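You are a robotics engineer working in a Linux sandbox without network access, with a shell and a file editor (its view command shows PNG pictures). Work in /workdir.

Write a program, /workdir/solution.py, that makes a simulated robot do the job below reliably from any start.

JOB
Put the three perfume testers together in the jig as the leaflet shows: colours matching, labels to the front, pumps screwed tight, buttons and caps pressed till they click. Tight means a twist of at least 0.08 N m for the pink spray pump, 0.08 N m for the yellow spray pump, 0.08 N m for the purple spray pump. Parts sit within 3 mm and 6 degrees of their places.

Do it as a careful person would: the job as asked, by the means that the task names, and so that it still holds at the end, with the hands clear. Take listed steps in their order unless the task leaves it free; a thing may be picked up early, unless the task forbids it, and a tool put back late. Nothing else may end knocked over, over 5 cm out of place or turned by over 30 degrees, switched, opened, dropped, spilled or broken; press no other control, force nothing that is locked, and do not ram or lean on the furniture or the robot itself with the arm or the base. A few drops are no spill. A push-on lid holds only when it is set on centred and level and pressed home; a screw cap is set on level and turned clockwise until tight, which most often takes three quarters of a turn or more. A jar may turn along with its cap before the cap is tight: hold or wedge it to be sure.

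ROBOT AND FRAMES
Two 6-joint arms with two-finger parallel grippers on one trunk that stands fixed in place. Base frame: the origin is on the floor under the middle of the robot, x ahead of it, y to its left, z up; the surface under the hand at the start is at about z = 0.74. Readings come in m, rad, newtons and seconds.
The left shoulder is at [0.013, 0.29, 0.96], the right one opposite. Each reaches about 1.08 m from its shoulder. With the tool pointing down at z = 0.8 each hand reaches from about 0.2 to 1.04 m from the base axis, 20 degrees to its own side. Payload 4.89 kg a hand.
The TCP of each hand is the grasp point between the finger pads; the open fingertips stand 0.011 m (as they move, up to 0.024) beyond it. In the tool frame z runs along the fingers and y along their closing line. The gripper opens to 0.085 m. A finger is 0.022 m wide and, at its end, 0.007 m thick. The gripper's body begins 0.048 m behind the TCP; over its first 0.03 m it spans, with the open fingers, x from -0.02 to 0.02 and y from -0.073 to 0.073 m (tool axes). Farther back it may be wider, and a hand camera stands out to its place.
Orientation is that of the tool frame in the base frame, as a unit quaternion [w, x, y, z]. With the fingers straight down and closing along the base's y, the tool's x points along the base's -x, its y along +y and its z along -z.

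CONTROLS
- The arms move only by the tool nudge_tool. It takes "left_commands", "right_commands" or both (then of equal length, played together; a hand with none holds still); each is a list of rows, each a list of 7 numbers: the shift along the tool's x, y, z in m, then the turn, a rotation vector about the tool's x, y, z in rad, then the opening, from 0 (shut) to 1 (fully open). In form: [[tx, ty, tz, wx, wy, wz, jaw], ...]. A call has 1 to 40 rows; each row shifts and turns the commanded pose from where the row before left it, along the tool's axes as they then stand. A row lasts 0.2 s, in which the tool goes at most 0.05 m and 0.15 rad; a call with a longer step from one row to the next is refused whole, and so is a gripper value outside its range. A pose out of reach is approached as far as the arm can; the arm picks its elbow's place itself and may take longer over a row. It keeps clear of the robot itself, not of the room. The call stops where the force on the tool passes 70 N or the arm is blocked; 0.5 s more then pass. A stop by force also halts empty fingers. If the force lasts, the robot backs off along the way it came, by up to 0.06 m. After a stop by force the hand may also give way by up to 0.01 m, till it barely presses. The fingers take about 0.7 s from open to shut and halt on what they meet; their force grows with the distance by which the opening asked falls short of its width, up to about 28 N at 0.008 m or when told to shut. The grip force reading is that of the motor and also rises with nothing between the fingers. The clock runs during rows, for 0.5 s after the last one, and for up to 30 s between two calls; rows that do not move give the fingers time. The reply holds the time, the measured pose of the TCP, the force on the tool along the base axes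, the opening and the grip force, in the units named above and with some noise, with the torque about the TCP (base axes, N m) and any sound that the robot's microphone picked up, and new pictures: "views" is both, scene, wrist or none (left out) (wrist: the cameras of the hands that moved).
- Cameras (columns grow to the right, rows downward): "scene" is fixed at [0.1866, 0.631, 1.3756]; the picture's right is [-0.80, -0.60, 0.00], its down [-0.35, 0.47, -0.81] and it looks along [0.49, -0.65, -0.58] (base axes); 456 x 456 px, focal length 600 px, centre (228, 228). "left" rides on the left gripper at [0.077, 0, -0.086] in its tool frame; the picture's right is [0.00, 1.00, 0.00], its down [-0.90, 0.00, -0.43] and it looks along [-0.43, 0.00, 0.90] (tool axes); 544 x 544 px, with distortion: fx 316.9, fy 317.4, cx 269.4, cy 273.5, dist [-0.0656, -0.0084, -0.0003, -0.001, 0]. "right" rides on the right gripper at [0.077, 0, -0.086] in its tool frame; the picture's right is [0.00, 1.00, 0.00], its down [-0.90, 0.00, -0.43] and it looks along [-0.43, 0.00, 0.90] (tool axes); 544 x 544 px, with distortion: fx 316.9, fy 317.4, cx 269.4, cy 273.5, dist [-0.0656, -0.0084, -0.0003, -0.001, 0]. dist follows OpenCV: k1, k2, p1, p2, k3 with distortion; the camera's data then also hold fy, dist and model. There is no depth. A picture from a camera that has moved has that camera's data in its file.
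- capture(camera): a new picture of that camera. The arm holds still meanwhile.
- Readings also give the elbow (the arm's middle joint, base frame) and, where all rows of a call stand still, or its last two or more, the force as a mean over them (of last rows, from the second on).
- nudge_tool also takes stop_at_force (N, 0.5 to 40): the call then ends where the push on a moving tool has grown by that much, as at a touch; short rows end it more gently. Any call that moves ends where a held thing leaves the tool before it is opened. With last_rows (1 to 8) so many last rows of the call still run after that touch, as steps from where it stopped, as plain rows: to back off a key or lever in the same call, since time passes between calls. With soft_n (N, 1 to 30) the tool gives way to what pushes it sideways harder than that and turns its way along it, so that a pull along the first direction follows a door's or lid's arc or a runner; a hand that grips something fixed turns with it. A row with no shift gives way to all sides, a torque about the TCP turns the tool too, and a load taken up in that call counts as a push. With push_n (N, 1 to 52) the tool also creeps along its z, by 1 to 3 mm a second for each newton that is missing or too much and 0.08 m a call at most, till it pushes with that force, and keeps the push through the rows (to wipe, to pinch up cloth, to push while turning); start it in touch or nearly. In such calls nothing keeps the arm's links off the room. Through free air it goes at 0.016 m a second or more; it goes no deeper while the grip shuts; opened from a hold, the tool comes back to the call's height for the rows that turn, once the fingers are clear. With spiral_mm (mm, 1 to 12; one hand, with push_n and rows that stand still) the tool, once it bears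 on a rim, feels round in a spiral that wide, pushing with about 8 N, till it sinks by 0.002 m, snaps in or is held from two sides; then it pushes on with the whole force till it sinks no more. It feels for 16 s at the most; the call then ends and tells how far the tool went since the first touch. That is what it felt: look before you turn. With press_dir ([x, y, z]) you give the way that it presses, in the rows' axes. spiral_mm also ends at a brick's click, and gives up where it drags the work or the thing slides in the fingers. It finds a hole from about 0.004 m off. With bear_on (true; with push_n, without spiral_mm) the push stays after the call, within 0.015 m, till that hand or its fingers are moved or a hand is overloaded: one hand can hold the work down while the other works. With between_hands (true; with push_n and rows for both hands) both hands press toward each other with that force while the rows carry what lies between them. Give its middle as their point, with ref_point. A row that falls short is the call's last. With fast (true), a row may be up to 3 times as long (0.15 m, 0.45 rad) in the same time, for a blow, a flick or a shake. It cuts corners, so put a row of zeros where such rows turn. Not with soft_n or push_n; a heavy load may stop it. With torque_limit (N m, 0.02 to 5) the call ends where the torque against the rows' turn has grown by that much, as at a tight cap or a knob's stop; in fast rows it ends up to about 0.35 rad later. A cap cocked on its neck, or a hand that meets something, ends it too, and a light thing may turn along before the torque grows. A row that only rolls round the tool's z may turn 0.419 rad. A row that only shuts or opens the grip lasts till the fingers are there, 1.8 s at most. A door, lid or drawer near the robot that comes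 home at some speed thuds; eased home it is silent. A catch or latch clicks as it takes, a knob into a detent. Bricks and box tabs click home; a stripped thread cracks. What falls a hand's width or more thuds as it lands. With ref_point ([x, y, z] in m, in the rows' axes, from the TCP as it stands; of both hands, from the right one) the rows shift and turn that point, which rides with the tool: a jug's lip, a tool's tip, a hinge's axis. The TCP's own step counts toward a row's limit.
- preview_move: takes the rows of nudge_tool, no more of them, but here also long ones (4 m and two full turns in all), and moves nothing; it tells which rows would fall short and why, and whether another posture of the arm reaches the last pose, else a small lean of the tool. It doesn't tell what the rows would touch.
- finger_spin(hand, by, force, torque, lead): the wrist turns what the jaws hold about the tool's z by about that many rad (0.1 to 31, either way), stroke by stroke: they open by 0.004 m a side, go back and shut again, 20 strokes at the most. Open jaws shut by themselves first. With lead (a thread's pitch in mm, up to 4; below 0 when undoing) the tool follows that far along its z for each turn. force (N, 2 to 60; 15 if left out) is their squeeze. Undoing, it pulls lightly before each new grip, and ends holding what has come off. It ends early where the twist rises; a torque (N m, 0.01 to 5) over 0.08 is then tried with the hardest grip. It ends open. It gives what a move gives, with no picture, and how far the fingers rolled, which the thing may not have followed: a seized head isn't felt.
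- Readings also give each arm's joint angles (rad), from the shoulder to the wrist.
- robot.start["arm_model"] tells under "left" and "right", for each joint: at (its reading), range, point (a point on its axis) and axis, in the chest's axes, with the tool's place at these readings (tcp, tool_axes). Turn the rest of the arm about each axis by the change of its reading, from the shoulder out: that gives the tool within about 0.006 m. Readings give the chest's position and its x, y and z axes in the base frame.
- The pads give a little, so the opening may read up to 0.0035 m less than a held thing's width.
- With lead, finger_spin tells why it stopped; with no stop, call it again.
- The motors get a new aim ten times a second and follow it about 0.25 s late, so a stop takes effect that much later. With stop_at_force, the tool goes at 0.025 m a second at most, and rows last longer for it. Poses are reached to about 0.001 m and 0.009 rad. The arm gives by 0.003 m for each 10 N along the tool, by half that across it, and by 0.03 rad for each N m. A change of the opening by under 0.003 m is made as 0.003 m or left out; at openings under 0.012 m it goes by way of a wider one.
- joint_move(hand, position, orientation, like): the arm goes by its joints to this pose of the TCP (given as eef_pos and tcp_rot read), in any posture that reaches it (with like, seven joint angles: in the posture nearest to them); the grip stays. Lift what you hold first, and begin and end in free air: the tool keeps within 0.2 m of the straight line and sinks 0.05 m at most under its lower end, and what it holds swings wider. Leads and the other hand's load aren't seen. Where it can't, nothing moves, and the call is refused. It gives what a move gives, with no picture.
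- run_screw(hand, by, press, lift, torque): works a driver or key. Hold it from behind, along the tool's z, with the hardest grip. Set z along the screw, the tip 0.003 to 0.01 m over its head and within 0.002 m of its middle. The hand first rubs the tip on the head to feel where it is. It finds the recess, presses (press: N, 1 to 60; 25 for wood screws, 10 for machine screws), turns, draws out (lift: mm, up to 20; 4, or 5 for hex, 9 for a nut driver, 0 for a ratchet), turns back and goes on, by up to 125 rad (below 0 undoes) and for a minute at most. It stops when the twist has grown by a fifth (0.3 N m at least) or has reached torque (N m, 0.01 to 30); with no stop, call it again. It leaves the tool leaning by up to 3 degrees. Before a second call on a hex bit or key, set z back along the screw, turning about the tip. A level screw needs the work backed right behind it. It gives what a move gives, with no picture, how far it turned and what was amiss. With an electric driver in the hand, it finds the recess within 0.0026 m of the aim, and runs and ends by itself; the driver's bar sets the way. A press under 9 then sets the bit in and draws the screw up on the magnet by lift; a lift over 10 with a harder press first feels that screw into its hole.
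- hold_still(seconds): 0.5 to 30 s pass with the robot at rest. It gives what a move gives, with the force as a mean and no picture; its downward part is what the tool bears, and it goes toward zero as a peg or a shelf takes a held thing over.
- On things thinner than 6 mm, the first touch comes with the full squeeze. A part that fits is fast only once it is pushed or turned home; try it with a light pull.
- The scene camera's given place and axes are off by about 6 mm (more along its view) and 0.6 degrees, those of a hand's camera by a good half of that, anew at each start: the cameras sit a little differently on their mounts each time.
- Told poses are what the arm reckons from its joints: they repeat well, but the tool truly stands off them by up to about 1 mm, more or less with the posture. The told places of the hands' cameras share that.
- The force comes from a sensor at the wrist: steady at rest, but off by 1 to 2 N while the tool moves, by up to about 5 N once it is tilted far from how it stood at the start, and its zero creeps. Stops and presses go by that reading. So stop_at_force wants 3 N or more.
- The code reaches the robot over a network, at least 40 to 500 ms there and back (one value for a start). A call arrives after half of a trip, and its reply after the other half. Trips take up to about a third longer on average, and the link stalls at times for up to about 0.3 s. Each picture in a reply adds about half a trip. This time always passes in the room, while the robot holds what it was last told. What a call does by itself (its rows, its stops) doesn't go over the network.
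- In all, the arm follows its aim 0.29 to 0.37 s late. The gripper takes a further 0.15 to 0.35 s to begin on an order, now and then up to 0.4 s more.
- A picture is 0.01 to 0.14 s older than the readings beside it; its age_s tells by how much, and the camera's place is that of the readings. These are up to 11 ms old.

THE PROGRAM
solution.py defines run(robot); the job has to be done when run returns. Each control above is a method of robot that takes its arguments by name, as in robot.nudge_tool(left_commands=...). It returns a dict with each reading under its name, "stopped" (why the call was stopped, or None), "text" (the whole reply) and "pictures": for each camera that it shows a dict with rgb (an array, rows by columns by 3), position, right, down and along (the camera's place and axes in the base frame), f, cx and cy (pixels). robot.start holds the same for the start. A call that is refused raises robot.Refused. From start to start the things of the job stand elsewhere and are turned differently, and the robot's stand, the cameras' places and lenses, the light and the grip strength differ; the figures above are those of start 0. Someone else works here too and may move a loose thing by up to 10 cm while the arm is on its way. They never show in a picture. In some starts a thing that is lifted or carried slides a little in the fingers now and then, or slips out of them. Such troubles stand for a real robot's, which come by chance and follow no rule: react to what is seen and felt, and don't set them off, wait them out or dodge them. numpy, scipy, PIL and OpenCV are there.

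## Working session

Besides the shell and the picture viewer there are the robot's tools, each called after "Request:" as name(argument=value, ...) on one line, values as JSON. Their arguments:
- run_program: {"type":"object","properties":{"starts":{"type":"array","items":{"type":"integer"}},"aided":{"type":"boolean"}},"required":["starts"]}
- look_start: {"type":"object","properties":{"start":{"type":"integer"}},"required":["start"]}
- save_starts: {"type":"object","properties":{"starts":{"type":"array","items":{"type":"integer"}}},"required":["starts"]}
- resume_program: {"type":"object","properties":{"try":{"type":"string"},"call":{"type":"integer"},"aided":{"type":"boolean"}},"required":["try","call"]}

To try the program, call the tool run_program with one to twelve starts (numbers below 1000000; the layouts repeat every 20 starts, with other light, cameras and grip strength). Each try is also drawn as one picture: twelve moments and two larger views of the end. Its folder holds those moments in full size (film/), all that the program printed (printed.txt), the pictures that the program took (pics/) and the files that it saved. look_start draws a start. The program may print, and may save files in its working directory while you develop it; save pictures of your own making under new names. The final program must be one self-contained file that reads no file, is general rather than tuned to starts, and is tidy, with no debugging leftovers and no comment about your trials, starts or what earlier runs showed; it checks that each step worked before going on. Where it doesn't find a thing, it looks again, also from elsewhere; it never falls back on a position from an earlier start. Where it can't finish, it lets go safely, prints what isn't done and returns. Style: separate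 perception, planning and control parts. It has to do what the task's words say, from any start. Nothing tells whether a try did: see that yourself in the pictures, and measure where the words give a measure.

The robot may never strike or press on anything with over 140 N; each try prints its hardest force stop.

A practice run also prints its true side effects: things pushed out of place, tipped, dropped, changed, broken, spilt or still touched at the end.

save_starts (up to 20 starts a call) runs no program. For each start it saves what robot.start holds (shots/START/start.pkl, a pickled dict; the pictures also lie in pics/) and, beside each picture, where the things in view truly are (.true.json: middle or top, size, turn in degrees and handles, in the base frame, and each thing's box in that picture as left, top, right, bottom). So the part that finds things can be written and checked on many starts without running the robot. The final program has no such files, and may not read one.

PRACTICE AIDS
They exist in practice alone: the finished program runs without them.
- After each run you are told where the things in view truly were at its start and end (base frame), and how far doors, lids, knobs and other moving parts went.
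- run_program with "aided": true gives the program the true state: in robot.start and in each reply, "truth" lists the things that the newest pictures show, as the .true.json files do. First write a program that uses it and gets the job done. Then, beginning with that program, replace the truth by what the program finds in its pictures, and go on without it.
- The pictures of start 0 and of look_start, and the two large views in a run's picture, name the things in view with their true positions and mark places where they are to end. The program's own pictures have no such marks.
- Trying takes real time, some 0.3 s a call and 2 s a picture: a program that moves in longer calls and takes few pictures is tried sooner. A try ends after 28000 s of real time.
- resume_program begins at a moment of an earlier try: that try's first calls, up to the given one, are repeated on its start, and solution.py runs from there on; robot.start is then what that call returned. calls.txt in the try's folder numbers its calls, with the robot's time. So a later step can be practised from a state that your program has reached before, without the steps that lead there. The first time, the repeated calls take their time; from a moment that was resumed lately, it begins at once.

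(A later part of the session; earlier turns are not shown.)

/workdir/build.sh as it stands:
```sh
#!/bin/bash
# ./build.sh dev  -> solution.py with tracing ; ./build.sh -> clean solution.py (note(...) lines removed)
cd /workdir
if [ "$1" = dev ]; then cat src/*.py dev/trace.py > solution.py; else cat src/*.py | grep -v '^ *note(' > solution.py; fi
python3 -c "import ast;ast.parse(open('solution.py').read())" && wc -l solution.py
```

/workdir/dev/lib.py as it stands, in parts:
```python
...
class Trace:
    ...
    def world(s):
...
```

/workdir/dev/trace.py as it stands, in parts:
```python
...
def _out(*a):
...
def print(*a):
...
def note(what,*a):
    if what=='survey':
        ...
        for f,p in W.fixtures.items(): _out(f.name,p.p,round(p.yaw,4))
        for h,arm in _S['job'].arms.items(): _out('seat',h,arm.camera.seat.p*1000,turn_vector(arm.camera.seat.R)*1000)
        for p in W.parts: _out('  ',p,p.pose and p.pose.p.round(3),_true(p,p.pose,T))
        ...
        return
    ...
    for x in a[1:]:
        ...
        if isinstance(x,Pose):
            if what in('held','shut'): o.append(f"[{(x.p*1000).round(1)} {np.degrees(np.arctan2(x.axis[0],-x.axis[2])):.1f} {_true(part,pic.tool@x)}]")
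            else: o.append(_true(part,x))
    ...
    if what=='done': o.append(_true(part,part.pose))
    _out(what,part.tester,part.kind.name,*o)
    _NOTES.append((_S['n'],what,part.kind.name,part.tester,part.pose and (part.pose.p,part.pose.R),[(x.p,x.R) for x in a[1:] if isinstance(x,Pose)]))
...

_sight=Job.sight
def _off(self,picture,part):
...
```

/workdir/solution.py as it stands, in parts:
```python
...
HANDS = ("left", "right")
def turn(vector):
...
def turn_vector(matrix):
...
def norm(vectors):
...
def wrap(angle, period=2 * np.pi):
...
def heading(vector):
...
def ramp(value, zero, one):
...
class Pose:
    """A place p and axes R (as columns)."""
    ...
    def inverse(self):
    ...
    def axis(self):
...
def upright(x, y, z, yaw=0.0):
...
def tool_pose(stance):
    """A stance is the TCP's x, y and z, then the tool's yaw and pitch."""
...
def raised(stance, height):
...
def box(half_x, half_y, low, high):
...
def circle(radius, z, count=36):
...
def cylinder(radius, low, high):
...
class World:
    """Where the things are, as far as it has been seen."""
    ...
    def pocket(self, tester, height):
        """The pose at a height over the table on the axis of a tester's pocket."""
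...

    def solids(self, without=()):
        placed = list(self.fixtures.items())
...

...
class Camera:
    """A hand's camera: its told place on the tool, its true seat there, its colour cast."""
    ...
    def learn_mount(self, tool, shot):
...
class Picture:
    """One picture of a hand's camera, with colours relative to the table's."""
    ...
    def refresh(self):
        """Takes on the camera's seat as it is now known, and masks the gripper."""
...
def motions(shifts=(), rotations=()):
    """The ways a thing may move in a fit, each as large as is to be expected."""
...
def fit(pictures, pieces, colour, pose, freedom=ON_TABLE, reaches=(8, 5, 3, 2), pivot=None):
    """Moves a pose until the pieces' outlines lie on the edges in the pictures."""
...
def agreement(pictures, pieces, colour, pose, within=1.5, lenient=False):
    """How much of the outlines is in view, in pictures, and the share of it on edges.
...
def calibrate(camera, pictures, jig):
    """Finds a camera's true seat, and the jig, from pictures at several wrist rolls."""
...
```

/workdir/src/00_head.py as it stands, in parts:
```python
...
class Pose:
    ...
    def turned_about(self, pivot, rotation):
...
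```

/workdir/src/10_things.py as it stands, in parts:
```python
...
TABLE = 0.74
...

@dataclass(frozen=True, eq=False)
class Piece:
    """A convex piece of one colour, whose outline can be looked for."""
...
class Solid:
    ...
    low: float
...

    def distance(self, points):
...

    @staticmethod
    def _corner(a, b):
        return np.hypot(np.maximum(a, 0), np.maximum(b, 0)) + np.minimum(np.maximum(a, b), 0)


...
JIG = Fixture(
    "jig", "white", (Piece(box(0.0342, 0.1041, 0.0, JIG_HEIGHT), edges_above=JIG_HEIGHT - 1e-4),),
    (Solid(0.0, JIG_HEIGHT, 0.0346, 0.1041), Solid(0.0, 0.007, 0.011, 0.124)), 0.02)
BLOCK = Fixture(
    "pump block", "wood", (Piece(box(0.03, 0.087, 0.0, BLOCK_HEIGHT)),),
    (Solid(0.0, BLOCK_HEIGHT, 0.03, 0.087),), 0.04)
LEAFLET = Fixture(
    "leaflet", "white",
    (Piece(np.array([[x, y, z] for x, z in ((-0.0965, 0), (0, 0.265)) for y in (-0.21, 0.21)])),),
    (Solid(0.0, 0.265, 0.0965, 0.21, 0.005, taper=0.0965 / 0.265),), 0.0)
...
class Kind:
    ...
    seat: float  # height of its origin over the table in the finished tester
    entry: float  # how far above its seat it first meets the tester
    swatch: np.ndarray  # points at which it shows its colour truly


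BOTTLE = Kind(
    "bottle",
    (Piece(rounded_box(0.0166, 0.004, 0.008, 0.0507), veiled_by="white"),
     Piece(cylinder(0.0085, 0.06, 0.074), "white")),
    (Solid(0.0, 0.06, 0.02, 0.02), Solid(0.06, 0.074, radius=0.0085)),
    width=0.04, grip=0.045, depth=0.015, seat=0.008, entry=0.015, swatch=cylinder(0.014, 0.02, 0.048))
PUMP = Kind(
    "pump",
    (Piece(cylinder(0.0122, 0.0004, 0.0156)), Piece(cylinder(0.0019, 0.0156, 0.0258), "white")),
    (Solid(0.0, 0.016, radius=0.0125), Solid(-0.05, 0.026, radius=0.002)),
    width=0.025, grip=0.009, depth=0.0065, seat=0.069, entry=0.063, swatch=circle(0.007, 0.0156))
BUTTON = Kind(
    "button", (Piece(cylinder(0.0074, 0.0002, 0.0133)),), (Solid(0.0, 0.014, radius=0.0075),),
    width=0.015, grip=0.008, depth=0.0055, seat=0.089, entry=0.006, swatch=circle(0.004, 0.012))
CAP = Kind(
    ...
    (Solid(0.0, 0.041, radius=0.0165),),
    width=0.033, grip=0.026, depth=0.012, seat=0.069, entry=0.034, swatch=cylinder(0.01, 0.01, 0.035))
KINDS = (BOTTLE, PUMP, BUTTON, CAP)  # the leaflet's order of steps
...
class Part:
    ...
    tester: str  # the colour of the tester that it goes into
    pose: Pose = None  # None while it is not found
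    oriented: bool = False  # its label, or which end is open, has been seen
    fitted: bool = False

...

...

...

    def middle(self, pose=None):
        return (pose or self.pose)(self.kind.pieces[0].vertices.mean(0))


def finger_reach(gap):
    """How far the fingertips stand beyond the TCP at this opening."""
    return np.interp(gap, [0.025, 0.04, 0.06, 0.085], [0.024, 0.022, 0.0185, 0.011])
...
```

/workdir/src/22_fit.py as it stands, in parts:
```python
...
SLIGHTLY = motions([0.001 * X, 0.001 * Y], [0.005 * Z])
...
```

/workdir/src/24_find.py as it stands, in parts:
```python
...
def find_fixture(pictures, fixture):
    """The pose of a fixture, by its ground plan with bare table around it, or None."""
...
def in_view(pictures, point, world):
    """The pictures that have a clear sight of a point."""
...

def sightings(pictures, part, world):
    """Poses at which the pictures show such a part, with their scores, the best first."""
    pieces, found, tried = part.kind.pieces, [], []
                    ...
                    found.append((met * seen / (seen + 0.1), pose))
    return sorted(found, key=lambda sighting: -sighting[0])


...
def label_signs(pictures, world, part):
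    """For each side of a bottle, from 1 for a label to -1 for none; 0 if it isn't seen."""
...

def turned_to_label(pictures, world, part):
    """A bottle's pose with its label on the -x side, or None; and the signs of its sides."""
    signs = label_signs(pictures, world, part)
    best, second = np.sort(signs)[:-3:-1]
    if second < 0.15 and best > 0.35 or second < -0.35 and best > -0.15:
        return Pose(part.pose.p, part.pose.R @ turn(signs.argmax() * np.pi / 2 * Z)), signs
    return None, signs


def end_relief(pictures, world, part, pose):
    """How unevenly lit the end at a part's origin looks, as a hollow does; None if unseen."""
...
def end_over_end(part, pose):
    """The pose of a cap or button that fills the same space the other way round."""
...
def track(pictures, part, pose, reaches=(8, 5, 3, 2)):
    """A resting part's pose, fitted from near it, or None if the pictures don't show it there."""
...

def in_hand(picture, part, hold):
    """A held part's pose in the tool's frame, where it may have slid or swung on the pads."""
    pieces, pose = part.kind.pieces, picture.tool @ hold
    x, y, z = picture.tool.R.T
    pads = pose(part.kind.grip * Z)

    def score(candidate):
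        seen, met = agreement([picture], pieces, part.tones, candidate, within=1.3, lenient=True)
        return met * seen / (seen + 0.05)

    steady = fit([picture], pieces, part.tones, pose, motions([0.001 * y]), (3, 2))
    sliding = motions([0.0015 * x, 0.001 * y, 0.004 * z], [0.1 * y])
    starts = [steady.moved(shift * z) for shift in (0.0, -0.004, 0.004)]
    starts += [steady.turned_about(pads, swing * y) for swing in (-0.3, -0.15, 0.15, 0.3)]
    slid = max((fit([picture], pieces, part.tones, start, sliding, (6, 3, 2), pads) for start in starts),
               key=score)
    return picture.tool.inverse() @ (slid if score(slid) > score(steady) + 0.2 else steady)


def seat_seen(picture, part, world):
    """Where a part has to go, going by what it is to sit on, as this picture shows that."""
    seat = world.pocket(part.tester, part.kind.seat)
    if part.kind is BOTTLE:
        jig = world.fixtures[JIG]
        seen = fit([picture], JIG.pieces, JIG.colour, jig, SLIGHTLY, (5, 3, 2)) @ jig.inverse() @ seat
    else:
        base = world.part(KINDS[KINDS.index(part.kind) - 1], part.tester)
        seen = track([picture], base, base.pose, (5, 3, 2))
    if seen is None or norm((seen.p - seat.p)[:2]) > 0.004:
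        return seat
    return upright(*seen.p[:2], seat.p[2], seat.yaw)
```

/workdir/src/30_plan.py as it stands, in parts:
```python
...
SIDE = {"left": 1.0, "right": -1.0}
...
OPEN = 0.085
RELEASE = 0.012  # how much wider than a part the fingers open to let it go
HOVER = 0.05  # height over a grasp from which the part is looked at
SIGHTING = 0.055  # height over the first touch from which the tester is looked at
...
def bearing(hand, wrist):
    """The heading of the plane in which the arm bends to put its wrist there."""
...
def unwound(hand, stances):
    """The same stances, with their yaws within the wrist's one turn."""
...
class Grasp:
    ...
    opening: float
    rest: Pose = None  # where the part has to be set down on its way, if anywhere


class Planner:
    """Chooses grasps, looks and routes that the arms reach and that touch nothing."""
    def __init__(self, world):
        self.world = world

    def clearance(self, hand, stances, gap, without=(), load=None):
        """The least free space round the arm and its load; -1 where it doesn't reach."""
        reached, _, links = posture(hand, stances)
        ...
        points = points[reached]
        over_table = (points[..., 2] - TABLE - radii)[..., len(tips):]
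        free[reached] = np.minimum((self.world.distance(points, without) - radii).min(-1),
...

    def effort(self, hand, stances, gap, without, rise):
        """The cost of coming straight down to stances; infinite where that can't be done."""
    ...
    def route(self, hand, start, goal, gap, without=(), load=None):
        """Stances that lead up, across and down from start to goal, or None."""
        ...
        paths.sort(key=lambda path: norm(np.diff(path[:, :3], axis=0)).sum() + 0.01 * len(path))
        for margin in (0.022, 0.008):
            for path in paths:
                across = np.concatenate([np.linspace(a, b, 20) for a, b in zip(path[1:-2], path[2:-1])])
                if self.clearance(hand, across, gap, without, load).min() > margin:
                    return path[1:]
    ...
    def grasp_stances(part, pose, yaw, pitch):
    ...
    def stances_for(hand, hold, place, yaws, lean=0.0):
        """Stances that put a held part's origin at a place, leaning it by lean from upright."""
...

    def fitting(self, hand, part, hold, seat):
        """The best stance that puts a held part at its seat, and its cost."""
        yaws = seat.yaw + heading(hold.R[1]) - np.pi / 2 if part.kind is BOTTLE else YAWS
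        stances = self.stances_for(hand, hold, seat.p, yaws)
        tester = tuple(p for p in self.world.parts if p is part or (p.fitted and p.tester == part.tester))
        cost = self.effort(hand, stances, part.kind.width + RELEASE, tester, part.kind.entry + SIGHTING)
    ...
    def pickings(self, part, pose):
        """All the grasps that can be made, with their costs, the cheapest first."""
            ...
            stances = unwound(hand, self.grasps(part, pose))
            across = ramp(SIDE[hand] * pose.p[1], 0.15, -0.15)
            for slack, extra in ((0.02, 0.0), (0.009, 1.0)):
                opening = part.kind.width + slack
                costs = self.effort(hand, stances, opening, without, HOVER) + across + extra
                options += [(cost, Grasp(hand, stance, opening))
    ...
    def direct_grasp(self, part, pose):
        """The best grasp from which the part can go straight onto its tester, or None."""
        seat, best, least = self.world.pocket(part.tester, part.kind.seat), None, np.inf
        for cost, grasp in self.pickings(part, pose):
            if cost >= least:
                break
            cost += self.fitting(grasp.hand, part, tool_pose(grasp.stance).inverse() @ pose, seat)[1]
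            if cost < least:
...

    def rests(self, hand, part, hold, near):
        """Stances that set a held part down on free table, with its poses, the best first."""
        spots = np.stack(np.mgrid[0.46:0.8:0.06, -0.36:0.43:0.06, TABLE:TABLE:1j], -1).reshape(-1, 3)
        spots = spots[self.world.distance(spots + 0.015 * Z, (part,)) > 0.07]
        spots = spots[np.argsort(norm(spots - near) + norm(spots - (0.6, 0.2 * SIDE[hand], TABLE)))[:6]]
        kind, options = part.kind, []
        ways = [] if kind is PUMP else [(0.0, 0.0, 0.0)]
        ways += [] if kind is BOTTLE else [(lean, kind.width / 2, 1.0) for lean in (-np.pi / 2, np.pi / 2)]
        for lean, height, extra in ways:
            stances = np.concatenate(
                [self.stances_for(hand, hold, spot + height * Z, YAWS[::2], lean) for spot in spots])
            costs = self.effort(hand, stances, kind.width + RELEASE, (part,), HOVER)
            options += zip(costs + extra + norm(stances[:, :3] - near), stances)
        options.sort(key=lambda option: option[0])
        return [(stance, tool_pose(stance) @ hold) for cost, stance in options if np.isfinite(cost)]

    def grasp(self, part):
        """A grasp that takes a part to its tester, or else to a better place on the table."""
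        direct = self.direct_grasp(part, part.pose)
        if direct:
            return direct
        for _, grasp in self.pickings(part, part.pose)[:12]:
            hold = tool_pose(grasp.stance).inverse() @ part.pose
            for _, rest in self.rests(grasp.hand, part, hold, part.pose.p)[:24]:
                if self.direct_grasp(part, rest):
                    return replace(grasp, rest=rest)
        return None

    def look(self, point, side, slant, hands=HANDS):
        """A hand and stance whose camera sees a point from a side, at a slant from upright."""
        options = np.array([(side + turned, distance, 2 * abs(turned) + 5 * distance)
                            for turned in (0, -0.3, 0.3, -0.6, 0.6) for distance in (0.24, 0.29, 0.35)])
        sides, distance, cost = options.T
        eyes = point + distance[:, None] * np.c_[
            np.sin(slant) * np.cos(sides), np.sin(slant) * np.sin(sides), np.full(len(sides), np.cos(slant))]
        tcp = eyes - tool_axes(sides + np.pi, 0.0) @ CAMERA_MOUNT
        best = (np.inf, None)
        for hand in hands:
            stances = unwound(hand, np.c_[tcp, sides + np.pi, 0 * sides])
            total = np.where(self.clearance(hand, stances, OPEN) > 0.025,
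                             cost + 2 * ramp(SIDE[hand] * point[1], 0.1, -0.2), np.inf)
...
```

View /workdir/v/done.png

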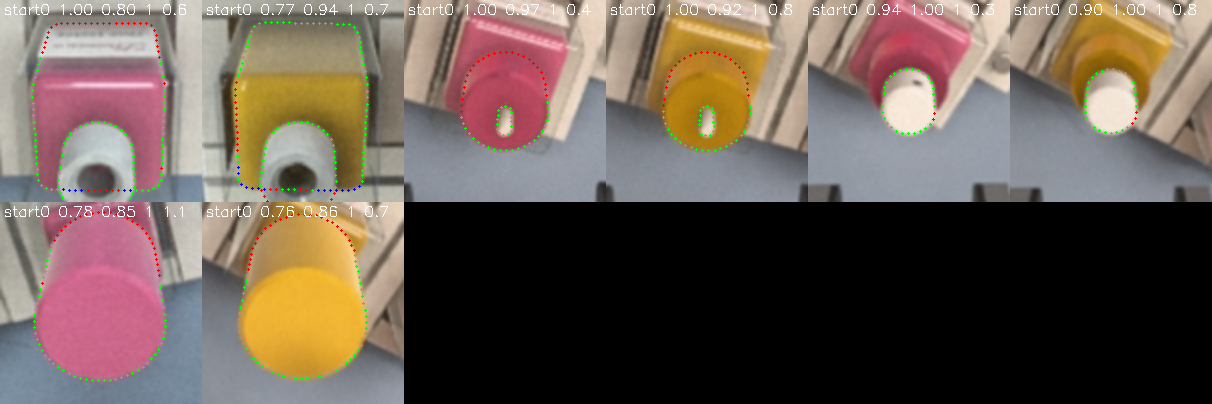

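```bash
cd /workdir; cp -r src src_old_011; python3 - <<'E'
import re
def sub(path,old,new,count=1):
    s=open(path).read(); assert s.count(old)>=1,(path,old); open(path,'w').write(s.replace(old,new,count))
p='src/10_things.py'
sub(p,'''    entry: float  # how far above its seat it first meets the tester
    swatch''','''    entry: float  # how far above its seat it first meets the tester
    inside: float  # it can come this near to its seat only by going in
    play: float  # how far off the axis it still goes in
    push: float  # the force, in newtons, that makes it click, if it does
    swatch''')
sub(p,'''    width=0.04, grip=0.045, depth=0.015, seat=0.008, entry=0.015, swatch=cylinder(0.014, 0.02, 0.048))''',
'''    width=0.04, grip=0.045, depth=0.015, seat=0.008, entry=0.015, inside=0.0065, play=0.0007, push=0,
    swatch=cylinder(0.014, 0.02, 0.048))''')
sub(p,'''    width=0.025, grip=0.009, depth=0.0065, seat=0.069, entry=0.063, swatch=circle(0.007, 0.0156))''',
'''    width=0.025, grip=0.009, depth=0.0065, seat=0.069, entry=0.063, inside=0.0085, play=0.0015, push=0,
    swatch=circle(0.007, 0.0156))''')
sub(p,'''    width=0.015, grip=0.008, depth=0.0055, seat=0.089, entry=0.006, swatch=circle(0.004, 0.012))''',
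'''    width=0.015, grip=0.008, depth=0.0055, seat=0.089, entry=0.006, inside=0.004, play=0.001, push=10,
    swatch=circle(0.004, 0.012))''')
sub(p,'''    width=0.033, grip=0.026, depth=0.012, seat=0.069, entry=0.034, swatch=cylinder(0.01, 0.01, 0.035))''',
'''    width=0.033, grip=0.026, depth=0.012, seat=0.069, entry=0.034, inside=0.009, play=0.0008, push=16,
    swatch=cylinder(0.01, 0.01, 0.035))''')
sub(p,'''    pose: Pose = None  # None while it is not found
''','''    pose: Pose = None  # where it rests, or was picked up; None while it is not found
    lost_at: np.ndarray = None  # where it last was, if it has gone astray
''')
sub(p,'''        return (pose or self.pose)(self.kind.pieces[0].vertices.mean(0))
''','''        return (pose or self.pose)(self.kind.pieces[0].vertices.mean(0))

    def lose(self, pose=None):
        self.lost_at, self.pose, self.oriented, self.fitted = self.middle(pose), None, False, False
''')
sub(p,'''    def solids(self, without=()):''','''    def seat(self, part):
        return self.pocket(part.tester, part.kind.seat)

    def solids(self, without=()):''')

p='src/24_find.py'
s=open(p).read(); s=s[:s.index('def in_hand')]
s+='''def in_hand(picture, part, hold):
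    """A held part's pose in the tool's frame, and whether it has slid or swung on the pads."""
    pieces, pose = part.kind.pieces, picture.tool @ hold
    x, y, z = picture.tool.R.T
    pads = pose(part.kind.grip * Z)

    def score(candidate):
        seen, met = agreement([picture], pieces, part.tones, candidate, within=1.5, lenient=True)
        return met * seen / (seen + 0.05)

    steady = fit([picture], pieces, part.tones, pose, motions([0.001 * y], [0.01 * pose.axis]), (3, 2))
    sliding = motions([0.0015 * x, 0.001 * y, 0.004 * z], [0.1 * y])
    starts = [steady.moved(shift * z) for shift in (0.0, -0.004, 0.004)]
    starts += [steady.turned_about(pads, swing * y) for swing in (-0.3, -0.15, 0.15, 0.3)]
    moved = max((fit([picture], pieces, part.tones, start, sliding, (6, 3, 2), pads) for start in starts),
                key=score)
    far = norm(moved(part.kind.grip * Z) - pads) > 0.002 or norm(moved.axis - pose.axis) > 0.07
    slid = far and score(moved) > score(steady) + 0.2
    return picture.tool.inverse() @ (moved if slid else steady), slid


def seat_seen(picture, part, world):
    """Where a part has to go, going by what it is to sit on, as this picture shows that."""
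    seat = world.seat(part)
    if part.kind is BOTTLE:
        jig = world.fixtures[JIG]
        seen = fit([picture], JIG.pieces, JIG.colour, jig, SLIGHTLY, (5, 3, 2)) @ jig.inverse() @ seat
    else:
        base = world.part(KINDS[KINDS.index(part.kind) - 1], part.tester)
        seen = track([picture], base, base.pose, (5, 3, 2))
    if seen is None or norm((seen.p - seat.p)[:2]) > 0.004:
        return seat
    shift, sight = (seen.p - seat.p) * (X + Y), seen.p - picture.eye.p
    slant = sight * (X + Y) / norm(sight)
    return seat.moved(shift - 0.7 * (shift @ slant) * slant)  # a slanting view tells little of distance


'''
open(p,'w').write(s)

p='src/30_plan.py'
sub(p,'''YAWS = ''','''CARRY = 0.073  # height over the table that clears a loose part wherever it stands
YAWS = ''')
sub(p,'''@dataclass
class Grasp:''','''def taps(kind, count, phase):
    """Errors of aim to try, the least first: rows of ahead, aside and turn."""
    k = np.arange(count)
    radius, angle = 0.8 * kind.play * np.sqrt(k + np.sign(k)), phase + 2.4 * (k - 1)
    return np.c_[1.25 * radius * np.cos(angle), 0.8 * radius * np.sin(angle),
                 0.015 * np.sin(1.7 * k) * ramp(k, 2, 8)]


@dataclass
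class Grasp:''')
sub(p,'''        self.world = world

    def clearance(self, hand, stances, gap, without=(), load=None):''','''        self.world = world
        self.failed = []  # parts, each with a grasp of it that came to nothing

    def clearance(self, hand, stances, gap, without=(), load=None, floor=0.0):''')
sub(p,"points[..., 2] - TABLE - radii)","points[..., 2] - TABLE - floor - radii)")
sub(p,'''        for margin in (0.022, 0.008):''','''        for margin, floor in ((0.022, CARRY), (0.022, 0.0), (0.008, 0.0)):''')
sub(p,"without, load).min() > margin","without, load, floor).min() > margin")
sub(p,'''    def fitting(self, hand, part, hold, seat):
        """The best stance that puts a held part at its seat, and its cost."""
        yaws = seat.yaw + heading(hold.R[1]) - np.pi / 2 if part.kind is BOTTLE else YAWS
        stances = self.stances_for(hand, hold, seat.p, yaws)
''','''    def seatings(self, hand, part, hold, seat, yaws):
        """Stances that put a held part at a seat; a bottle's label leaves only one."""
        if part.kind is BOTTLE:
            yaws = seat.yaw + heading(hold.R[1]) - np.pi / 2
        return self.stances_for(hand, hold, seat.p, yaws)

    def fitting(self, hand, part, hold):
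        """The best stance that puts a held part on its tester, and its cost."""
        stances = self.seatings(hand, part, hold, self.world.seat(part), YAWS)
''')
sub(p,'''            across = ramp(SIDE[hand] * pose.p[1], 0.15, -0.15)
''','''            dislike = ramp(SIDE[hand] * pose.p[1], 0.15, -0.15) + sum(
                0.7 * (norm(stances[:, 3:] - grasp.stance[3:]) < 0.4)
                for other, grasp in self.failed if other is part and grasp.hand == hand)
''')
sub(p,"HOVER) + across + extra","HOVER) + dislike + extra")
sub(p,"        seat, best, least = self.world.pocket(part.tester, part.kind.seat), None, np.inf\n","        best, least = None, np.inf\n")
sub(p,".inverse() @ pose, seat)[1]",".inverse() @ pose)[1]")
s=open(p).read(); a=s.index('    def rests('); b=s.index('    def grasp(self, part):')
s=s[:a]+'''    def rests(self, hand, part, hold, near):
        """Stances that set a held part down on free table, with its poses, the best first."""
        kind, options = part.kind, []
        spots = np.stack(np.mgrid[0.46:0.8:0.06, -0.36:0.43:0.06, TABLE:TABLE:1j], -1).reshape(-1, 3)
        spots = spots[self.world.distance(spots + 0.015 * Z, (part,)) > 0.07]
        spots = spots[np.argsort(norm(spots - near) + norm(spots - (0.6, 0.2 * SIDE[hand], TABLE)))[:6]]
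        ways = [] if kind is BOTTLE else [(spots + kind.width / 2 * Z, lean, 1.0)
                                          for lean in (-np.pi / 2, np.pi / 2)]
        if kind is not PUMP:
            ways.append((spots, 0.0, 0.0))
        elif part.pose.axis[2] > 0.7:
            ways.append(([part.pose.p], 0.0, 0.0))  # a pump stands only in its hole in the block
        for places, lean, extra in ways:
            stances = np.concatenate(
                [self.stances_for(hand, hold, place, YAWS[::2], lean) for place in places])
            costs = self.effort(hand, stances, kind.width + RELEASE, (part,), HOVER)
            options += zip(costs + extra + norm(stances[:, :3] - near), stances)
        options.sort(key=lambda option: option[0])
        return [(stance, tool_pose(stance) @ hold) for cost, stance in options if np.isfinite(cost)]

    def way_station(self, hand, part, hold, near):
        """A stance that sets a held part down where it can be taken straight to its tester."""
        for stance, rest in self.rests(hand, part, hold, near)[:24]:
            if self.direct_grasp(part, rest):
                return stance
        return None

    def grasp(self, part):
        """A grasp that takes a part to its tester, or else to a better place on the table."""
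        direct = self.direct_grasp(part, part.pose)
        if direct:
            return direct
        for _, grasp in self.pickings(part, part.pose)[:12]:
            hold = tool_pose(grasp.stance).inverse() @ part.pose
            if self.way_station(grasp.hand, part, hold, part.pose.p) is not None:
                return replace(grasp, direct=False)
        return None

    def adjusted(self, grasp, part):
        """The stance of the same grasp, on the part as it has now been seen."""
        yaw = grasp.stance[3]
        if abs(part.pose.axis[2]) < 0.7:
            yaw += wrap(heading(part.pose.axis) - yaw, np.pi)
        elif part.kind is BOTTLE:
            yaw += wrap(part.pose.yaw - yaw, np.pi / 2)
        return self.grasp_stances(part, part.pose, yaw, grasp.stance[4])

'''+s[s.index('    def look(self, point'):]+"\n"
s=s.replace("    rest: Pose = None  # where the part has to be set down on its way, if anywhere\n","    direct: bool = True  # the part needn't be set down on its way\n")
open(p,'w').write(s.rstrip('\n')+'\n\n\n')
E
cat > src/40_control.py <<'E'
# ---------------------------------------------------------------------------
# Control
# ---------------------------------------------------------------------------

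SAFE_HEIGHT = 1.04  # the fingers clear the leaflet
PARKED = {hand: np.array([0.45, 0.48 * SIDE[hand], SAFE_HEIGHT, 0.0, 0.0]) for hand in HANDS}
SQUEEZE = 0.01  # an opening this far short of a part's width gives the full grip


class Setback(Exception):
    """A step did not work out; it may be tried again."""


class Arm:
    """Moves one arm by stances, and takes the pictures of its camera."""

    def __init__(self, robot, hand):
        self.robot, self.hand, self.camera = robot, hand, Camera()
        self.reply = robot.start
        self.opening = self.gap
        self.clicked = False
        self.aim = self.stance = None
        self._take_measured()

    @property
    def gap(self):
        return self.reply[f"{self.hand}_finger_gap"]

    @property
    def tool(self):
        axes = Rotation.from_quat(np.roll(self.reply[f"{self.hand}_tcp_rot"], -1)).as_matrix()
        return Pose(np.array(self.reply[f"{self.hand}_eef_pos"]), axes)

    def _take_measured(self):
        """Goes on from the measured pose, after the arm has left the commanded one."""
        self.aim = self.tool
        axes = self.aim.R
        self.stance = unwound(self.hand, np.r_[
            self.aim.p, heading(axes[:, 1]) - np.pi / 2, np.arctan2(axes[2, 0], -axes[2, 2])])

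    def _row_to(self, pose):
        step = self.aim.inverse() @ pose
        self.aim = pose
        return np.r_[step.p, turn_vector(step.R), min(self.opening / OPEN, 1.0)].tolist()

    def _send(self, rows, **options):
        for first in range(0, len(rows), 40):
            self.reply = self.robot.nudge_tool(**{f"{self.hand}_commands": rows[first:first + 40]}, **options)
            self.clicked |= any(sound in str(self.reply.get("heard")) for sound in ("snap", "click"))
            if self.reply["stopped"]:
                self._take_measured()
                return False
        return True

    def move(self, path, step=0.035, rest=1, **options):
        """Goes through stances, then rests for some rows; False if it didn't get there."""
        rows = []
        for goal in np.atleast_2d(path):
            change = goal - self.stance
            count = int(np.ceil(max(norm(change[:3]) / step, norm(change[3:]) / 0.12)))
            rows += [self._row_to(tool_pose(stance))
                     for stance in np.linspace(self.stance, goal, count + 1)[1:]]
            self.stance = goal
        rows += [self._row_to(tool_pose(self.stance)) for _ in range(max(rest, not rows))]
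        if not self._send(rows, **options):
            return False
        miss = self.tool.p - self.aim.p
        twist = turn_vector(self.tool.R @ self.aim.R.T)
        if norm(miss) > 0.012 or norm(twist) > 0.06:
            self._take_measured()
            return False
        self.aim = self.aim.moved((0.9 if norm(miss) > 0.0015 else 0.4) * miss, 0.4 * twist)
        return True

    def go(self, path, **options):
        if not self.move(path, **options):
            raise Setback(self.reply["stopped"] or f"the {self.hand} arm fell short")

    def rise(self, height, rest=1):
        self.go(raised(self.stance, height), step=0.015, rest=rest)

    def settle(self, stance, within):
        """Goes to a stance and corrects until the TCP is that close to it sideways."""
        for _ in range(7):
            self.go(stance)
            if norm((self.tool.p - stance[:3])[:2]) < within:
                break

    def press(self, stance, force):
        """Creeps toward a stance until something pushes back; True if something did."""
        return not self.move(stance, step=0.02, rest=0, stop_at_force=force)

    def set_opening(self, opening):
        self.opening = opening
        self._send([self._row_to(self.aim)])

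    def spin(self, angle, **options):
        """Turns what is between the fingers; gives how far they rolled, and if it came tight."""
        self.reply = self.robot.finger_spin(hand=self.hand, by=angle, **options)
        self.opening = self.gap
        self._take_measured()
        return abs(self.reply.get("fingers rolled", 0.0)), "torque" in str(self.reply["stopped"])

    def look(self):
        shot = self.robot.capture(camera=self.hand)["pictures"][self.hand]
        self.camera.learn_mount(self.tool, shot)
        return Picture(shot, self.camera, self.gap)


class Hands:
    """Both arms, of which one at a time is out over the table, and what that one holds."""

    def __init__(self, robot, planner):
        self.planner = planner
        self.arms = {hand: Arm(robot, hand) for hand in HANDS}
        self.arm = self.arms["right"]
        self.held = self.hold = None  # a part, and its pose in the tool's frame

    def raise_both(self):
        for arm in self.arms.values():
            arm.go(raised(arm.stance, max(SAFE_HEIGHT - arm.stance[2], 0)))

    def park(self):
        self.travel(PARKED[self.arm.hand], OPEN)

    def use(self, hand):
        if self.arm.hand != hand:
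            self.park()
            self.arm = self.arms[hand]
        return self.arm

    def travel(self, goal, opening=None):
        """Goes to a stance by a free route, with what the hand holds."""
        arm, without, load, rest = self.arm, (), None, 2
        if self.held:
            without = (self.held,)
            load = self.hold(np.concatenate([solid.corners() for solid in self.held.kind.solids]))
        path = self.planner.route(arm.hand, arm.stance, goal, max(arm.gap, opening or 0), without, load)
        if path is None:
            raise Setback(f"there is no free way for the {arm.hand} arm")
        if opening is not None and abs(opening - arm.opening) > 0.001:
            if path[0][2] > arm.stance[2]:
                arm.go(path[0], rest=0)
            arm.opening, rest = opening, 3
        arm.go(path, rest=rest)

    def grip(self, part):
        """Shuts the fingers on a part that is between them; False if they didn't meet it."""
        arm, opening = self.arm, self.arm.opening
        arm.set_opening(part.kind.width - SQUEEZE)
        if abs(arm.gap - part.kind.width) > 0.003:
            arm.set_opening(opening)
            return False
        hold = arm.tool.inverse() @ part.pose
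        self.held, self.hold = part, hold.moved(-hold(part.kind.grip * Z)[1] * Y)
        return True

    def held_pose(self):
        return self.arm.tool @ self.hold

    def check_grip(self):
        """Makes sure that the fingers are still kept apart by what they took."""
        if self.held and self.arm.gap < self.held.kind.width - SQUEEZE / 2:
            self.held.lose(self.held_pose())
            self.held = None
            raise Setback("it slipped from the fingers")

    def release(self, pose):
        self.check_grip()
        self.arm.set_opening(self.held.kind.width + RELEASE)
        self.held.pose, self.held = pose, None


E
cat > src/45_scout.py <<'E'
# ---------------------------------------------------------------------------
# Looking about
# ---------------------------------------------------------------------------

SURVEY = {"left": [(0.56, 0.1), (0.8, 0.14), (0.82, 0.42), (0.55, 0.4)],
          "right": [(0.56, -0.1), (0.8, -0.14), (0.8, -0.34), (0.55, -0.34)]}
SURVEY_SHIFTS = ((0.0, 0.0), (-0.07, 0.04), (-0.03, -0.05))
JIG_VIEWS = ((0.02, 0.08, 0.13, 0.0), (0.02, -0.08, 0.13, 0.0), (0.0, 0.0, 0.14, 1.4),  # x, y, z, roll
             (0.0, 0.0, 0.16, 2.7), (0.0, 0.0, 0.16, -2.7), (0.0, 0.0, 0.14, -1.4))


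class Scout:
    """Takes the hands' cameras to where they see the things, and keeps the world true."""

    def __init__(self, world, planner, hands):
        self.world, self.planner, self.hands = world, planner, hands
        self.pictures = []  # the latest ones, for as long as nothing has moved

    def look_from(self, hand, stance):
        arm = self.hands.use(hand)
        self.hands.travel(stance, OPEN)
        self.pictures = self.pictures[-11:] + [arm.look()]
        return self.pictures[-1]

    def look_at(self, point, side, slant):
        """A picture of a point from a side, or None if no camera gets there."""
        view = self.planner.look(point, side, slant)
        return view and self.look_from(*view)

    def survey(self, shift):
        """Pictures of the whole table from above."""
        self.pictures = []
        for hand in HANDS:
            for x, y in SURVEY[hand]:
                self.look_from(hand, np.array([x + shift[0], y + shift[1], SAFE_HEIGHT, 0.0, 0.0]))

    def take_stock(self):
        """Finds the fixtures, the true seats of the cameras, and the parts that show."""
        fixtures = self.world.fixtures
        for shift in SURVEY_SHIFTS:
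            self.survey(shift)
            for fixture in (JIG, BLOCK, LEAFLET):
                pose = fixtures.get(fixture) or find_fixture(self.pictures, fixture)
                if pose:
                    fixtures[fixture] = pose
            if len(fixtures) == 3:
                break
        else:
            raise Setback("the jig, the pump block and the leaflet were not all found")
        survey = list(self.pictures)
        first, second = (self.calibrate_camera(hand, survey) for hand in reversed(HANDS))
        fixtures[JIG] = upright(*(first.p + second.p) / 2, (first.yaw + second.yaw) / 2)
        fixtures[BLOCK] = fit(survey, BLOCK.pieces, BLOCK.colour, fixtures[BLOCK])
        self.pictures = survey
        self.find_missing()
        note("survey", self.world)
        for bottle in self.world.parts:
            if bottle.kind is BOTTLE and bottle.pose:
                self.read_label(bottle)

    def calibrate_camera(self, hand, survey):
        """Finds a camera's true seat from pictures of the jig; gives the jig's pose by them."""
        camera, jig = self.hands.arms[hand].camera, self.world.fixtures[JIG]
        pictures = [picture for picture in survey if picture.camera is camera]
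        for *offset, roll in JIG_VIEWS:
            place = jig(np.array(offset))
            stance = np.r_[place, roll and bearing(hand, place) + roll, 0.0]
            if self.planner.clearance(hand, stance[None], OPEN)[0] > 0.025:
                pictures.append(self.look_from(hand, stance))
        jig = calibrate(camera, pictures, jig)
        if agreement(pictures, JIG.pieces, JIG.colour, jig)[1] < 0.6:
            raise Setback(f"the {hand} camera's pictures of the jig don't agree")
        camera.calibrated = True
        for picture in pictures:
            picture.refresh()
        return jig

    def find_missing(self):
        """Looks in the latest pictures for the parts whose places aren't known."""
        for part in self.world.parts:
            if part.pose is None:
                part.pose = find_part(self.pictures, part, self.world)

    def locate(self, part):
        """Looks for a part where it went astray, and then all over the table."""
        if part.pose is None and part.lost_at is not None:
            self.pictures = []
            for side in (np.pi, np.pi / 2, -np.pi / 2):
                self.look_at(np.r_[part.lost_at[:2], TABLE + 0.08], side, 0.25)
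            self.notice_moves(self.pictures)
            self.find_missing()
            note("refound", part, part.pose)
        for shift in SURVEY_SHIFTS:
            if part.pose is None:
                self.survey(shift)
                self.notice_moves(self.pictures)
                self.find_missing()
        if part.pose is None:
            raise Setback("it was not found")

    def notice_moves(self, pictures, but=None):
        """Takes note of loose parts that are seen away from their places; True if any are."""
        moved = False
        for part in self.world.parts:
            if part.pose and not part.fitted and part is not but:
                pose = moved_to(pictures, part, self.world)
                if pose:
                    note("moved", part, pose)
                    part.pose, part.oriented, moved = pose, False, True
        return moved

    def follow(self, part, pictures, within):
        """A part's pose in new pictures; it has to be about where it was."""
        pose = track(pictures, part, part.pose)
        if pose is None or norm(part.middle(pose) - part.middle()) > within:
            part.lose()
            raise Setback("it is not where it was")
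        return pose

    def look_again(self, part, side, slant):
        picture = self.look_at(part.middle(), side, slant)
        if picture:
            self.follow(part, [picture], 0.006)

    def read_label(self, bottle):
        """Turns a bottle's pose to its label, if that shows; gives the signs of its sides."""
        signs = label_signs(self.pictures, self.world, bottle)
        pose = turned_to_label(bottle.pose, signs)
        bottle.pose, bottle.oriented = pose or bottle.pose, bool(pose)
        return signs

    def find_label(self, bottle):
        """Looks at a bottle's sides, the least known first, until it is seen which has the label."""
        sides, tried = bottle.pose.yaw + np.pi + np.arange(4) * np.pi / 2, np.zeros(4)
        while True:
            signs = self.read_label(bottle)
            note("label", bottle, signs, bottle.oriented)
            if bottle.oriented:
                return
            if tried.all():
                bottle.lose()
                raise Setback("its label was not seen")
            quarter = (3 * abs(signs) + 0.3 * np.cos(sides) + 10 * tried).argmin()
            tried[quarter] = 1
            self.look_again(bottle, sides[quarter], 0.75)

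    def find_open_end(self, part):
        """Looks at both ends of a lying cap or button, and turns its pose to suit."""
        for side in heading(part.pose.axis) + np.array([0, np.pi]):
            self.look_again(part, side, 0.8)
        ways = (part.pose, end_over_end(part, part.pose))
        relief = [end_relief(self.pictures[-2:], self.world, part, pose) for pose in ways]
        note("relief", part, relief)
        part.pose = ways[np.argmax([0.25 if value is None else value for value in relief])]

    def orient(self, part):
        if part.kind is BOTTLE and not part.oriented:
            self.find_label(part)
        elif part.kind is not PUMP and abs(part.pose.axis[2]) < 0.7 and not part.oriented:
            self.find_open_end(part)
        part.oriented = True

    def confirm(self, part):
        """Makes sure that a part has stayed on its tester, a bottle with its label to the front."""
        seat = self.world.seat(part)
        self.pictures = [self.hands.arm.look()]
        note("done", part, self.pictures[0])
        for side in (np.pi, 2.0, -2.0):
            pose = track(self.pictures[-1:], part, seat)
            if pose and norm(pose.p - seat.p) < 0.004:
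                break
            self.look_at(part.middle(), side, 0.5)
        else:
            self.survey(SURVEY_SHIFTS[0])
            elsewhere = find_part(self.pictures, part, self.world)
            if elsewhere:
                part.pose, part.oriented = elsewhere, False
                raise Setback("it did not stay on its tester")
        if part.kind is BOTTLE:
            self.find_label(part)
            if abs(wrap(part.pose.yaw - seat.yaw)) > 0.1:
                raise Setback("its label is not to the front")


E
cat > src/50_job.py <<'E'
# ---------------------------------------------------------------------------
# The job
# ---------------------------------------------------------------------------

TIGHT = 0.13  # N m; the job asks for 0.08
THREAD = 9.0  # a pump that is tight after less of a turn than this has jammed
TOUCH = 5  # N
ATTEMPTS = 8


class Job:
    def __init__(self, robot):
        self.world = World()
        self.planner = Planner(self.world)
        self.hands = Hands(robot, self.planner)
        self.scout = Scout(self.world, self.planner, self.hands)

    def pick(self, part, grasp):
        """Homes in on a part by the hand's camera, grips it and lifts it."""
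        arm = self.hands.use(grasp.hand)
        self.hands.travel(raised(grasp.stance, HOVER), grasp.opening)
        self.scout.pictures = []
        for within in (0.008, 0.002):
            above = arm.look()
            part.pose = self.scout.follow(part, [above], within)
            note("hover", part, part.pose, above)
            stance = self.planner.adjusted(grasp, part)
            arm.settle(raised(stance, HOVER), 0.0008)
        if self.scout.notice_moves([above], but=part):
            raise Setback("another part has been moved")
        if arm.press(stance, 6):
            part.lose()
            raise Setback("the fingers met something")
        arm.settle(stance, 0.001)
        between = arm.look()
        self.scout.follow(part, [between], 0.003)
        part.pose = self.scout.follow(part, [above, between], 0.003)
        note("last", part, part.pose, between)
        if not self.hands.grip(part):
            part.lose()
            raise Setback("the fingers did not close on it")
        note("shut", part, self.hands.hold, arm.look())
        arm.rise(max(HOVER, 0.02 - part.kind.lowest), rest=2)
        self.check_hold()

    def check_hold(self):
        """Looks at the held part; gives the picture, and whether the part has slid."""
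        hands = self.hands
        hands.check_grip()
        picture = hands.arm.look()
        note("was", hands.held, hands.hold, picture)
        hands.hold, slid = in_hand(picture, hands.held, hands.hold)
        note("held", hands.held, hands.hold, slid, picture)
        return picture, slid

    def set_down(self):
        """Puts the held part where it can be picked up again."""
        hands, arm, part = self.hands, self.hands.arm, self.hands.held
        for _ in range(3):
            stance = self.planner.way_station(arm.hand, part, hands.hold, arm.tool.p)
            if stance is None:
                raise Setback("there is no place to set it down")
            hands.travel(raised(stance, max(0.03, 0.015 - part.kind.lowest)))
            if not self.check_hold()[1]:
                break
        arm.settle(arm.stance, 0.0006)
        arm.press(raised(stance, -0.008), 3)
        hands.release(tool_pose(stance) @ hands.hold)
        arm.rise(HOVER)

    def bring_over(self, part):
        """Brings the held part over its tester; gives the seat as it is seen from there."""
        for _ in range(3):
            stance, cost = self.planner.fitting(self.hands.arm.hand, part, self.hands.hold)
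            if not np.isfinite(cost):
                raise Setback("it can't be fitted as it is held")
            self.hands.travel(raised(stance, part.kind.entry + SIGHTING))
            picture, slid = self.check_hold()
            if not slid:
                break
        note("sight", part, seat_seen(picture, part, self.world).p - self.world.seat(part).p)
        return seat_seen(picture, part, self.world)

    def lower(self, part, stance):
        """Lowers the held part until it touches, and presses it home if it went in there."""
        arm, kind = self.hands.arm, part.kind
        arm.press(raised(stance, -0.008), TOUCH)
        self.hands.check_grip()
        inside = arm.tool.p[2] - stance[2] < kind.inside
        note("touch", part, arm.tool.p[2] - stance[2], arm.clicked)
        if not kind.push:
            return inside
        for force in (kind.push, 1.5 * kind.push):
            if inside and not arm.clicked:
                arm.press(raised(arm.stance, -0.016), force)
                note("push", part, arm.tool.p[2] - stance[2], arm.clicked)
        return arm.clicked

    def insert(self, part):
        """Puts the held part on its tester; where it catches, taps round for the way in."""
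        hands, arm, kind = self.hands, self.hands.arm, part.kind
        arm.clicked = False
        for phase, count in enumerate((5, 14, 28)):
            seat, yaw = self.bring_over(part), arm.stance[3]
            for number, (ahead, aside, twist) in enumerate(taps(kind, count, phase)):
                aim = seat.moved(turn(yaw * Z) @ (ahead, aside, 0.0), twist * Z)
                stance = self.planner.seatings(arm.hand, part, hands.hold, aim, yaw)[0]
                if number == 0:
                    arm.settle(raised(stance, kind.entry + 0.005), 0.0005)
                else:
                    clear = raised(arm.stance, 0.005)
                    arm.go([clear, raised(stance, clear[2] - stance[2])])
                if self.lower(part, stance):
                    return hands.release(self.world.seat(part))
        raise Setback("it would not go in")

    def screw(self, pump):
        """Turns a pump that sits on its bottle's neck until it is tight."""
        arm = self.hands.arm
        loose = Pose(self.hands.held_pose().p * (X + Y) + (pump.pose.p[2] + 0.004) * Z, pump.pose.R)
        arm.settle(self.planner.grasp_stances(pump, loose, np.array(arm.stance[3]), np.array(0.0)), 0.0008)
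        turned, undone = 0.0, False
        for _ in range(5):
            rolled, tight = arm.spin(20, force=20, torque=TIGHT, lead=2)
            note("spin", pump, rolled, tight)
            turned += rolled
            if tight and (turned > THREAD or undone):
                return
            if tight:
                arm.spin(-turned - 1, force=40, lead=-2)
                turned, undone = 0.0, True
        raise Setback("it did not come tight")

    def assemble(self, part):
        """One attempt to take a part to its tester, or at least to a better place."""
        self.scout.locate(part)
        self.scout.orient(part)
        grasp = self.planner.grasp(part)
        if grasp is None:
            part.lose()
            raise Setback("no grasp reaches it")
        note("grasp", part, grasp.hand, grasp.stance, grasp.opening, grasp.direct)
        self.planner.tried.append((part, grasp))
        self.pick(part, grasp)
        if not grasp.direct:
            return self.set_down()
        self.insert(part)
        if part.kind is PUMP:
            self.screw(part)
        self.hands.arm.rise(0.06, rest=2)
        self.scout.confirm(part)
        part.fitted = True

    def empty_hand(self):
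        """After a setback: puts down what is still held."""
        try:
            self.hands.check_grip()
            if self.hands.held:
                self.set_down()
        except Setback as setback:
            print(f"  {setback}")
            if self.hands.held:
                raise

    def fit_part(self, part):
        for _ in range(ATTEMPTS):
            try:
                self.assemble(part)
            except Setback as setback:
                print(f"{part}: {setback}")
                self.empty_hand()
            if part.fitted:
                return
        raise Setback(f"the {part} could not be fitted")

    def run(self):
        try:
            self.hands.raise_both()
            self.scout.take_stock()
            for part in self.world.parts:
                self.fit_part(part)
        except Setback as setback:
            print(f"Stopping: {setback}")
        try:
            self.hands.park()
        except Setback as setback:
            print(f"The hand is not parked: {setback}")
        undone = [str(part) for part in self.world.parts if not part.fitted]
        print("Not done: " + ", ".join(undone) if undone else "All three testers are together.")


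def run(robot):
    Job(robot).run()
E
python3 - <<'E'
def sub(path,old,new,count=1):
    s=open(path).read(); assert s.count(old)>=1,(path,old); open(path,'w').write(s.replace(old,new,count))
p='/workdir/src/10_things.py'
sub(p,'''    @staticmethod
    def _corner''','''    def corners(self):
        return box(self.half_x + self.radius, self.half_y + self.radius, self.low, self.high)

    @staticmethod
    def _corner''')
sub(p,'''    swatch: np.ndarray  # points at which it shows its colour truly
''','''    swatch: np.ndarray  # points at which it shows its colour truly

    @property
    def lowest(self):
        return min(solid.low for solid in self.solids)
''')
p='/workdir/src/30_plan.py'
sub(p,"self.failed = []  # parts, each with a grasp of it that came to nothing","self.tried = []  # parts with grasps of them; another attempt is better made another way")
sub(p,"in self.failed if","in self.tried if")
p='/workdir/src/24_find.py'
sub(p,'''def turned_to_label(pictures, world, part):
    """A bottle's pose with its label on the -x side, or None; and the signs of its sides."""
    signs = label_signs(pictures, world, part)
''','''def turned_to_label(pose, signs):
    """A bottle's pose with its label on the -x side, or None if the signs leave doubt."""
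''')
sub(p,'''        return Pose(part.pose.p, part.pose.R @ turn(signs.argmax() * np.pi / 2 * Z)), signs
    return None, signs''','''        return Pose(pose.p, pose.R @ turn(signs.argmax() * np.pi / 2 * Z))
    return None''')
sub(p,'''def sightings(pictures, part, world):
    """Poses at which the pictures show such a part, with their scores, the best first."""''','''def find_part(pictures, part, world):
    """The pose at which the pictures best show such a part lying loose, or None."""''')
sub(p,'''    return sorted(found, key=lambda sighting: -sighting[0])''','''    return max(found, key=lambda sighting: sighting[0])[1] if found else None''')
sub(p,'''def in_hand(''','''def moved_to(pictures, part, world):
    """The new pose of a loose part that the pictures show away from its place, or None."""
    views = in_view(pictures, part.middle(), world)
    if views and track(views, part, part.pose):
        return None
    pose = find_part(pictures, part, world)
    return pose if pose and 0.01 < norm(part.middle(pose) - part.middle()) < 0.13 else None


def in_hand(''')
p='/workdir/dev/trace.py'
s=open(p).read(); s=s[:s.index('_sight=Job.sight')]
s=s.replace("_S['job'].arms","_S['job'].hands.arms").replace("what in('held','shut')","what in('held','shut','was')")
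s=s.replace("    _out(what,part.tester,part.kind.name,*o)","    if what!='was': _out(what,part.tester,part.kind.name,*o)")
open(p,'w').write(s)
E
./build.sh dev; python3 -m pyflakes solution.py 2>/dev/null | head
```

```text
1603 solution.pyTraceback (most recent call last):
  File "<stdin>", line 33, in <module>
  File "<stdin>", line 3, in sub
AssertionError: ('src/10_things.py', '    def solids(self, without=()):')
Traceback (most recent call last):
  File "<stdin>", line 18, in <module>
  File "<stdin>", line 2, in sub
AssertionError: ('/workdir/src/30_plan.py', 'self.failed = []  # parts, each with a grasp of it that came to nothing')
```

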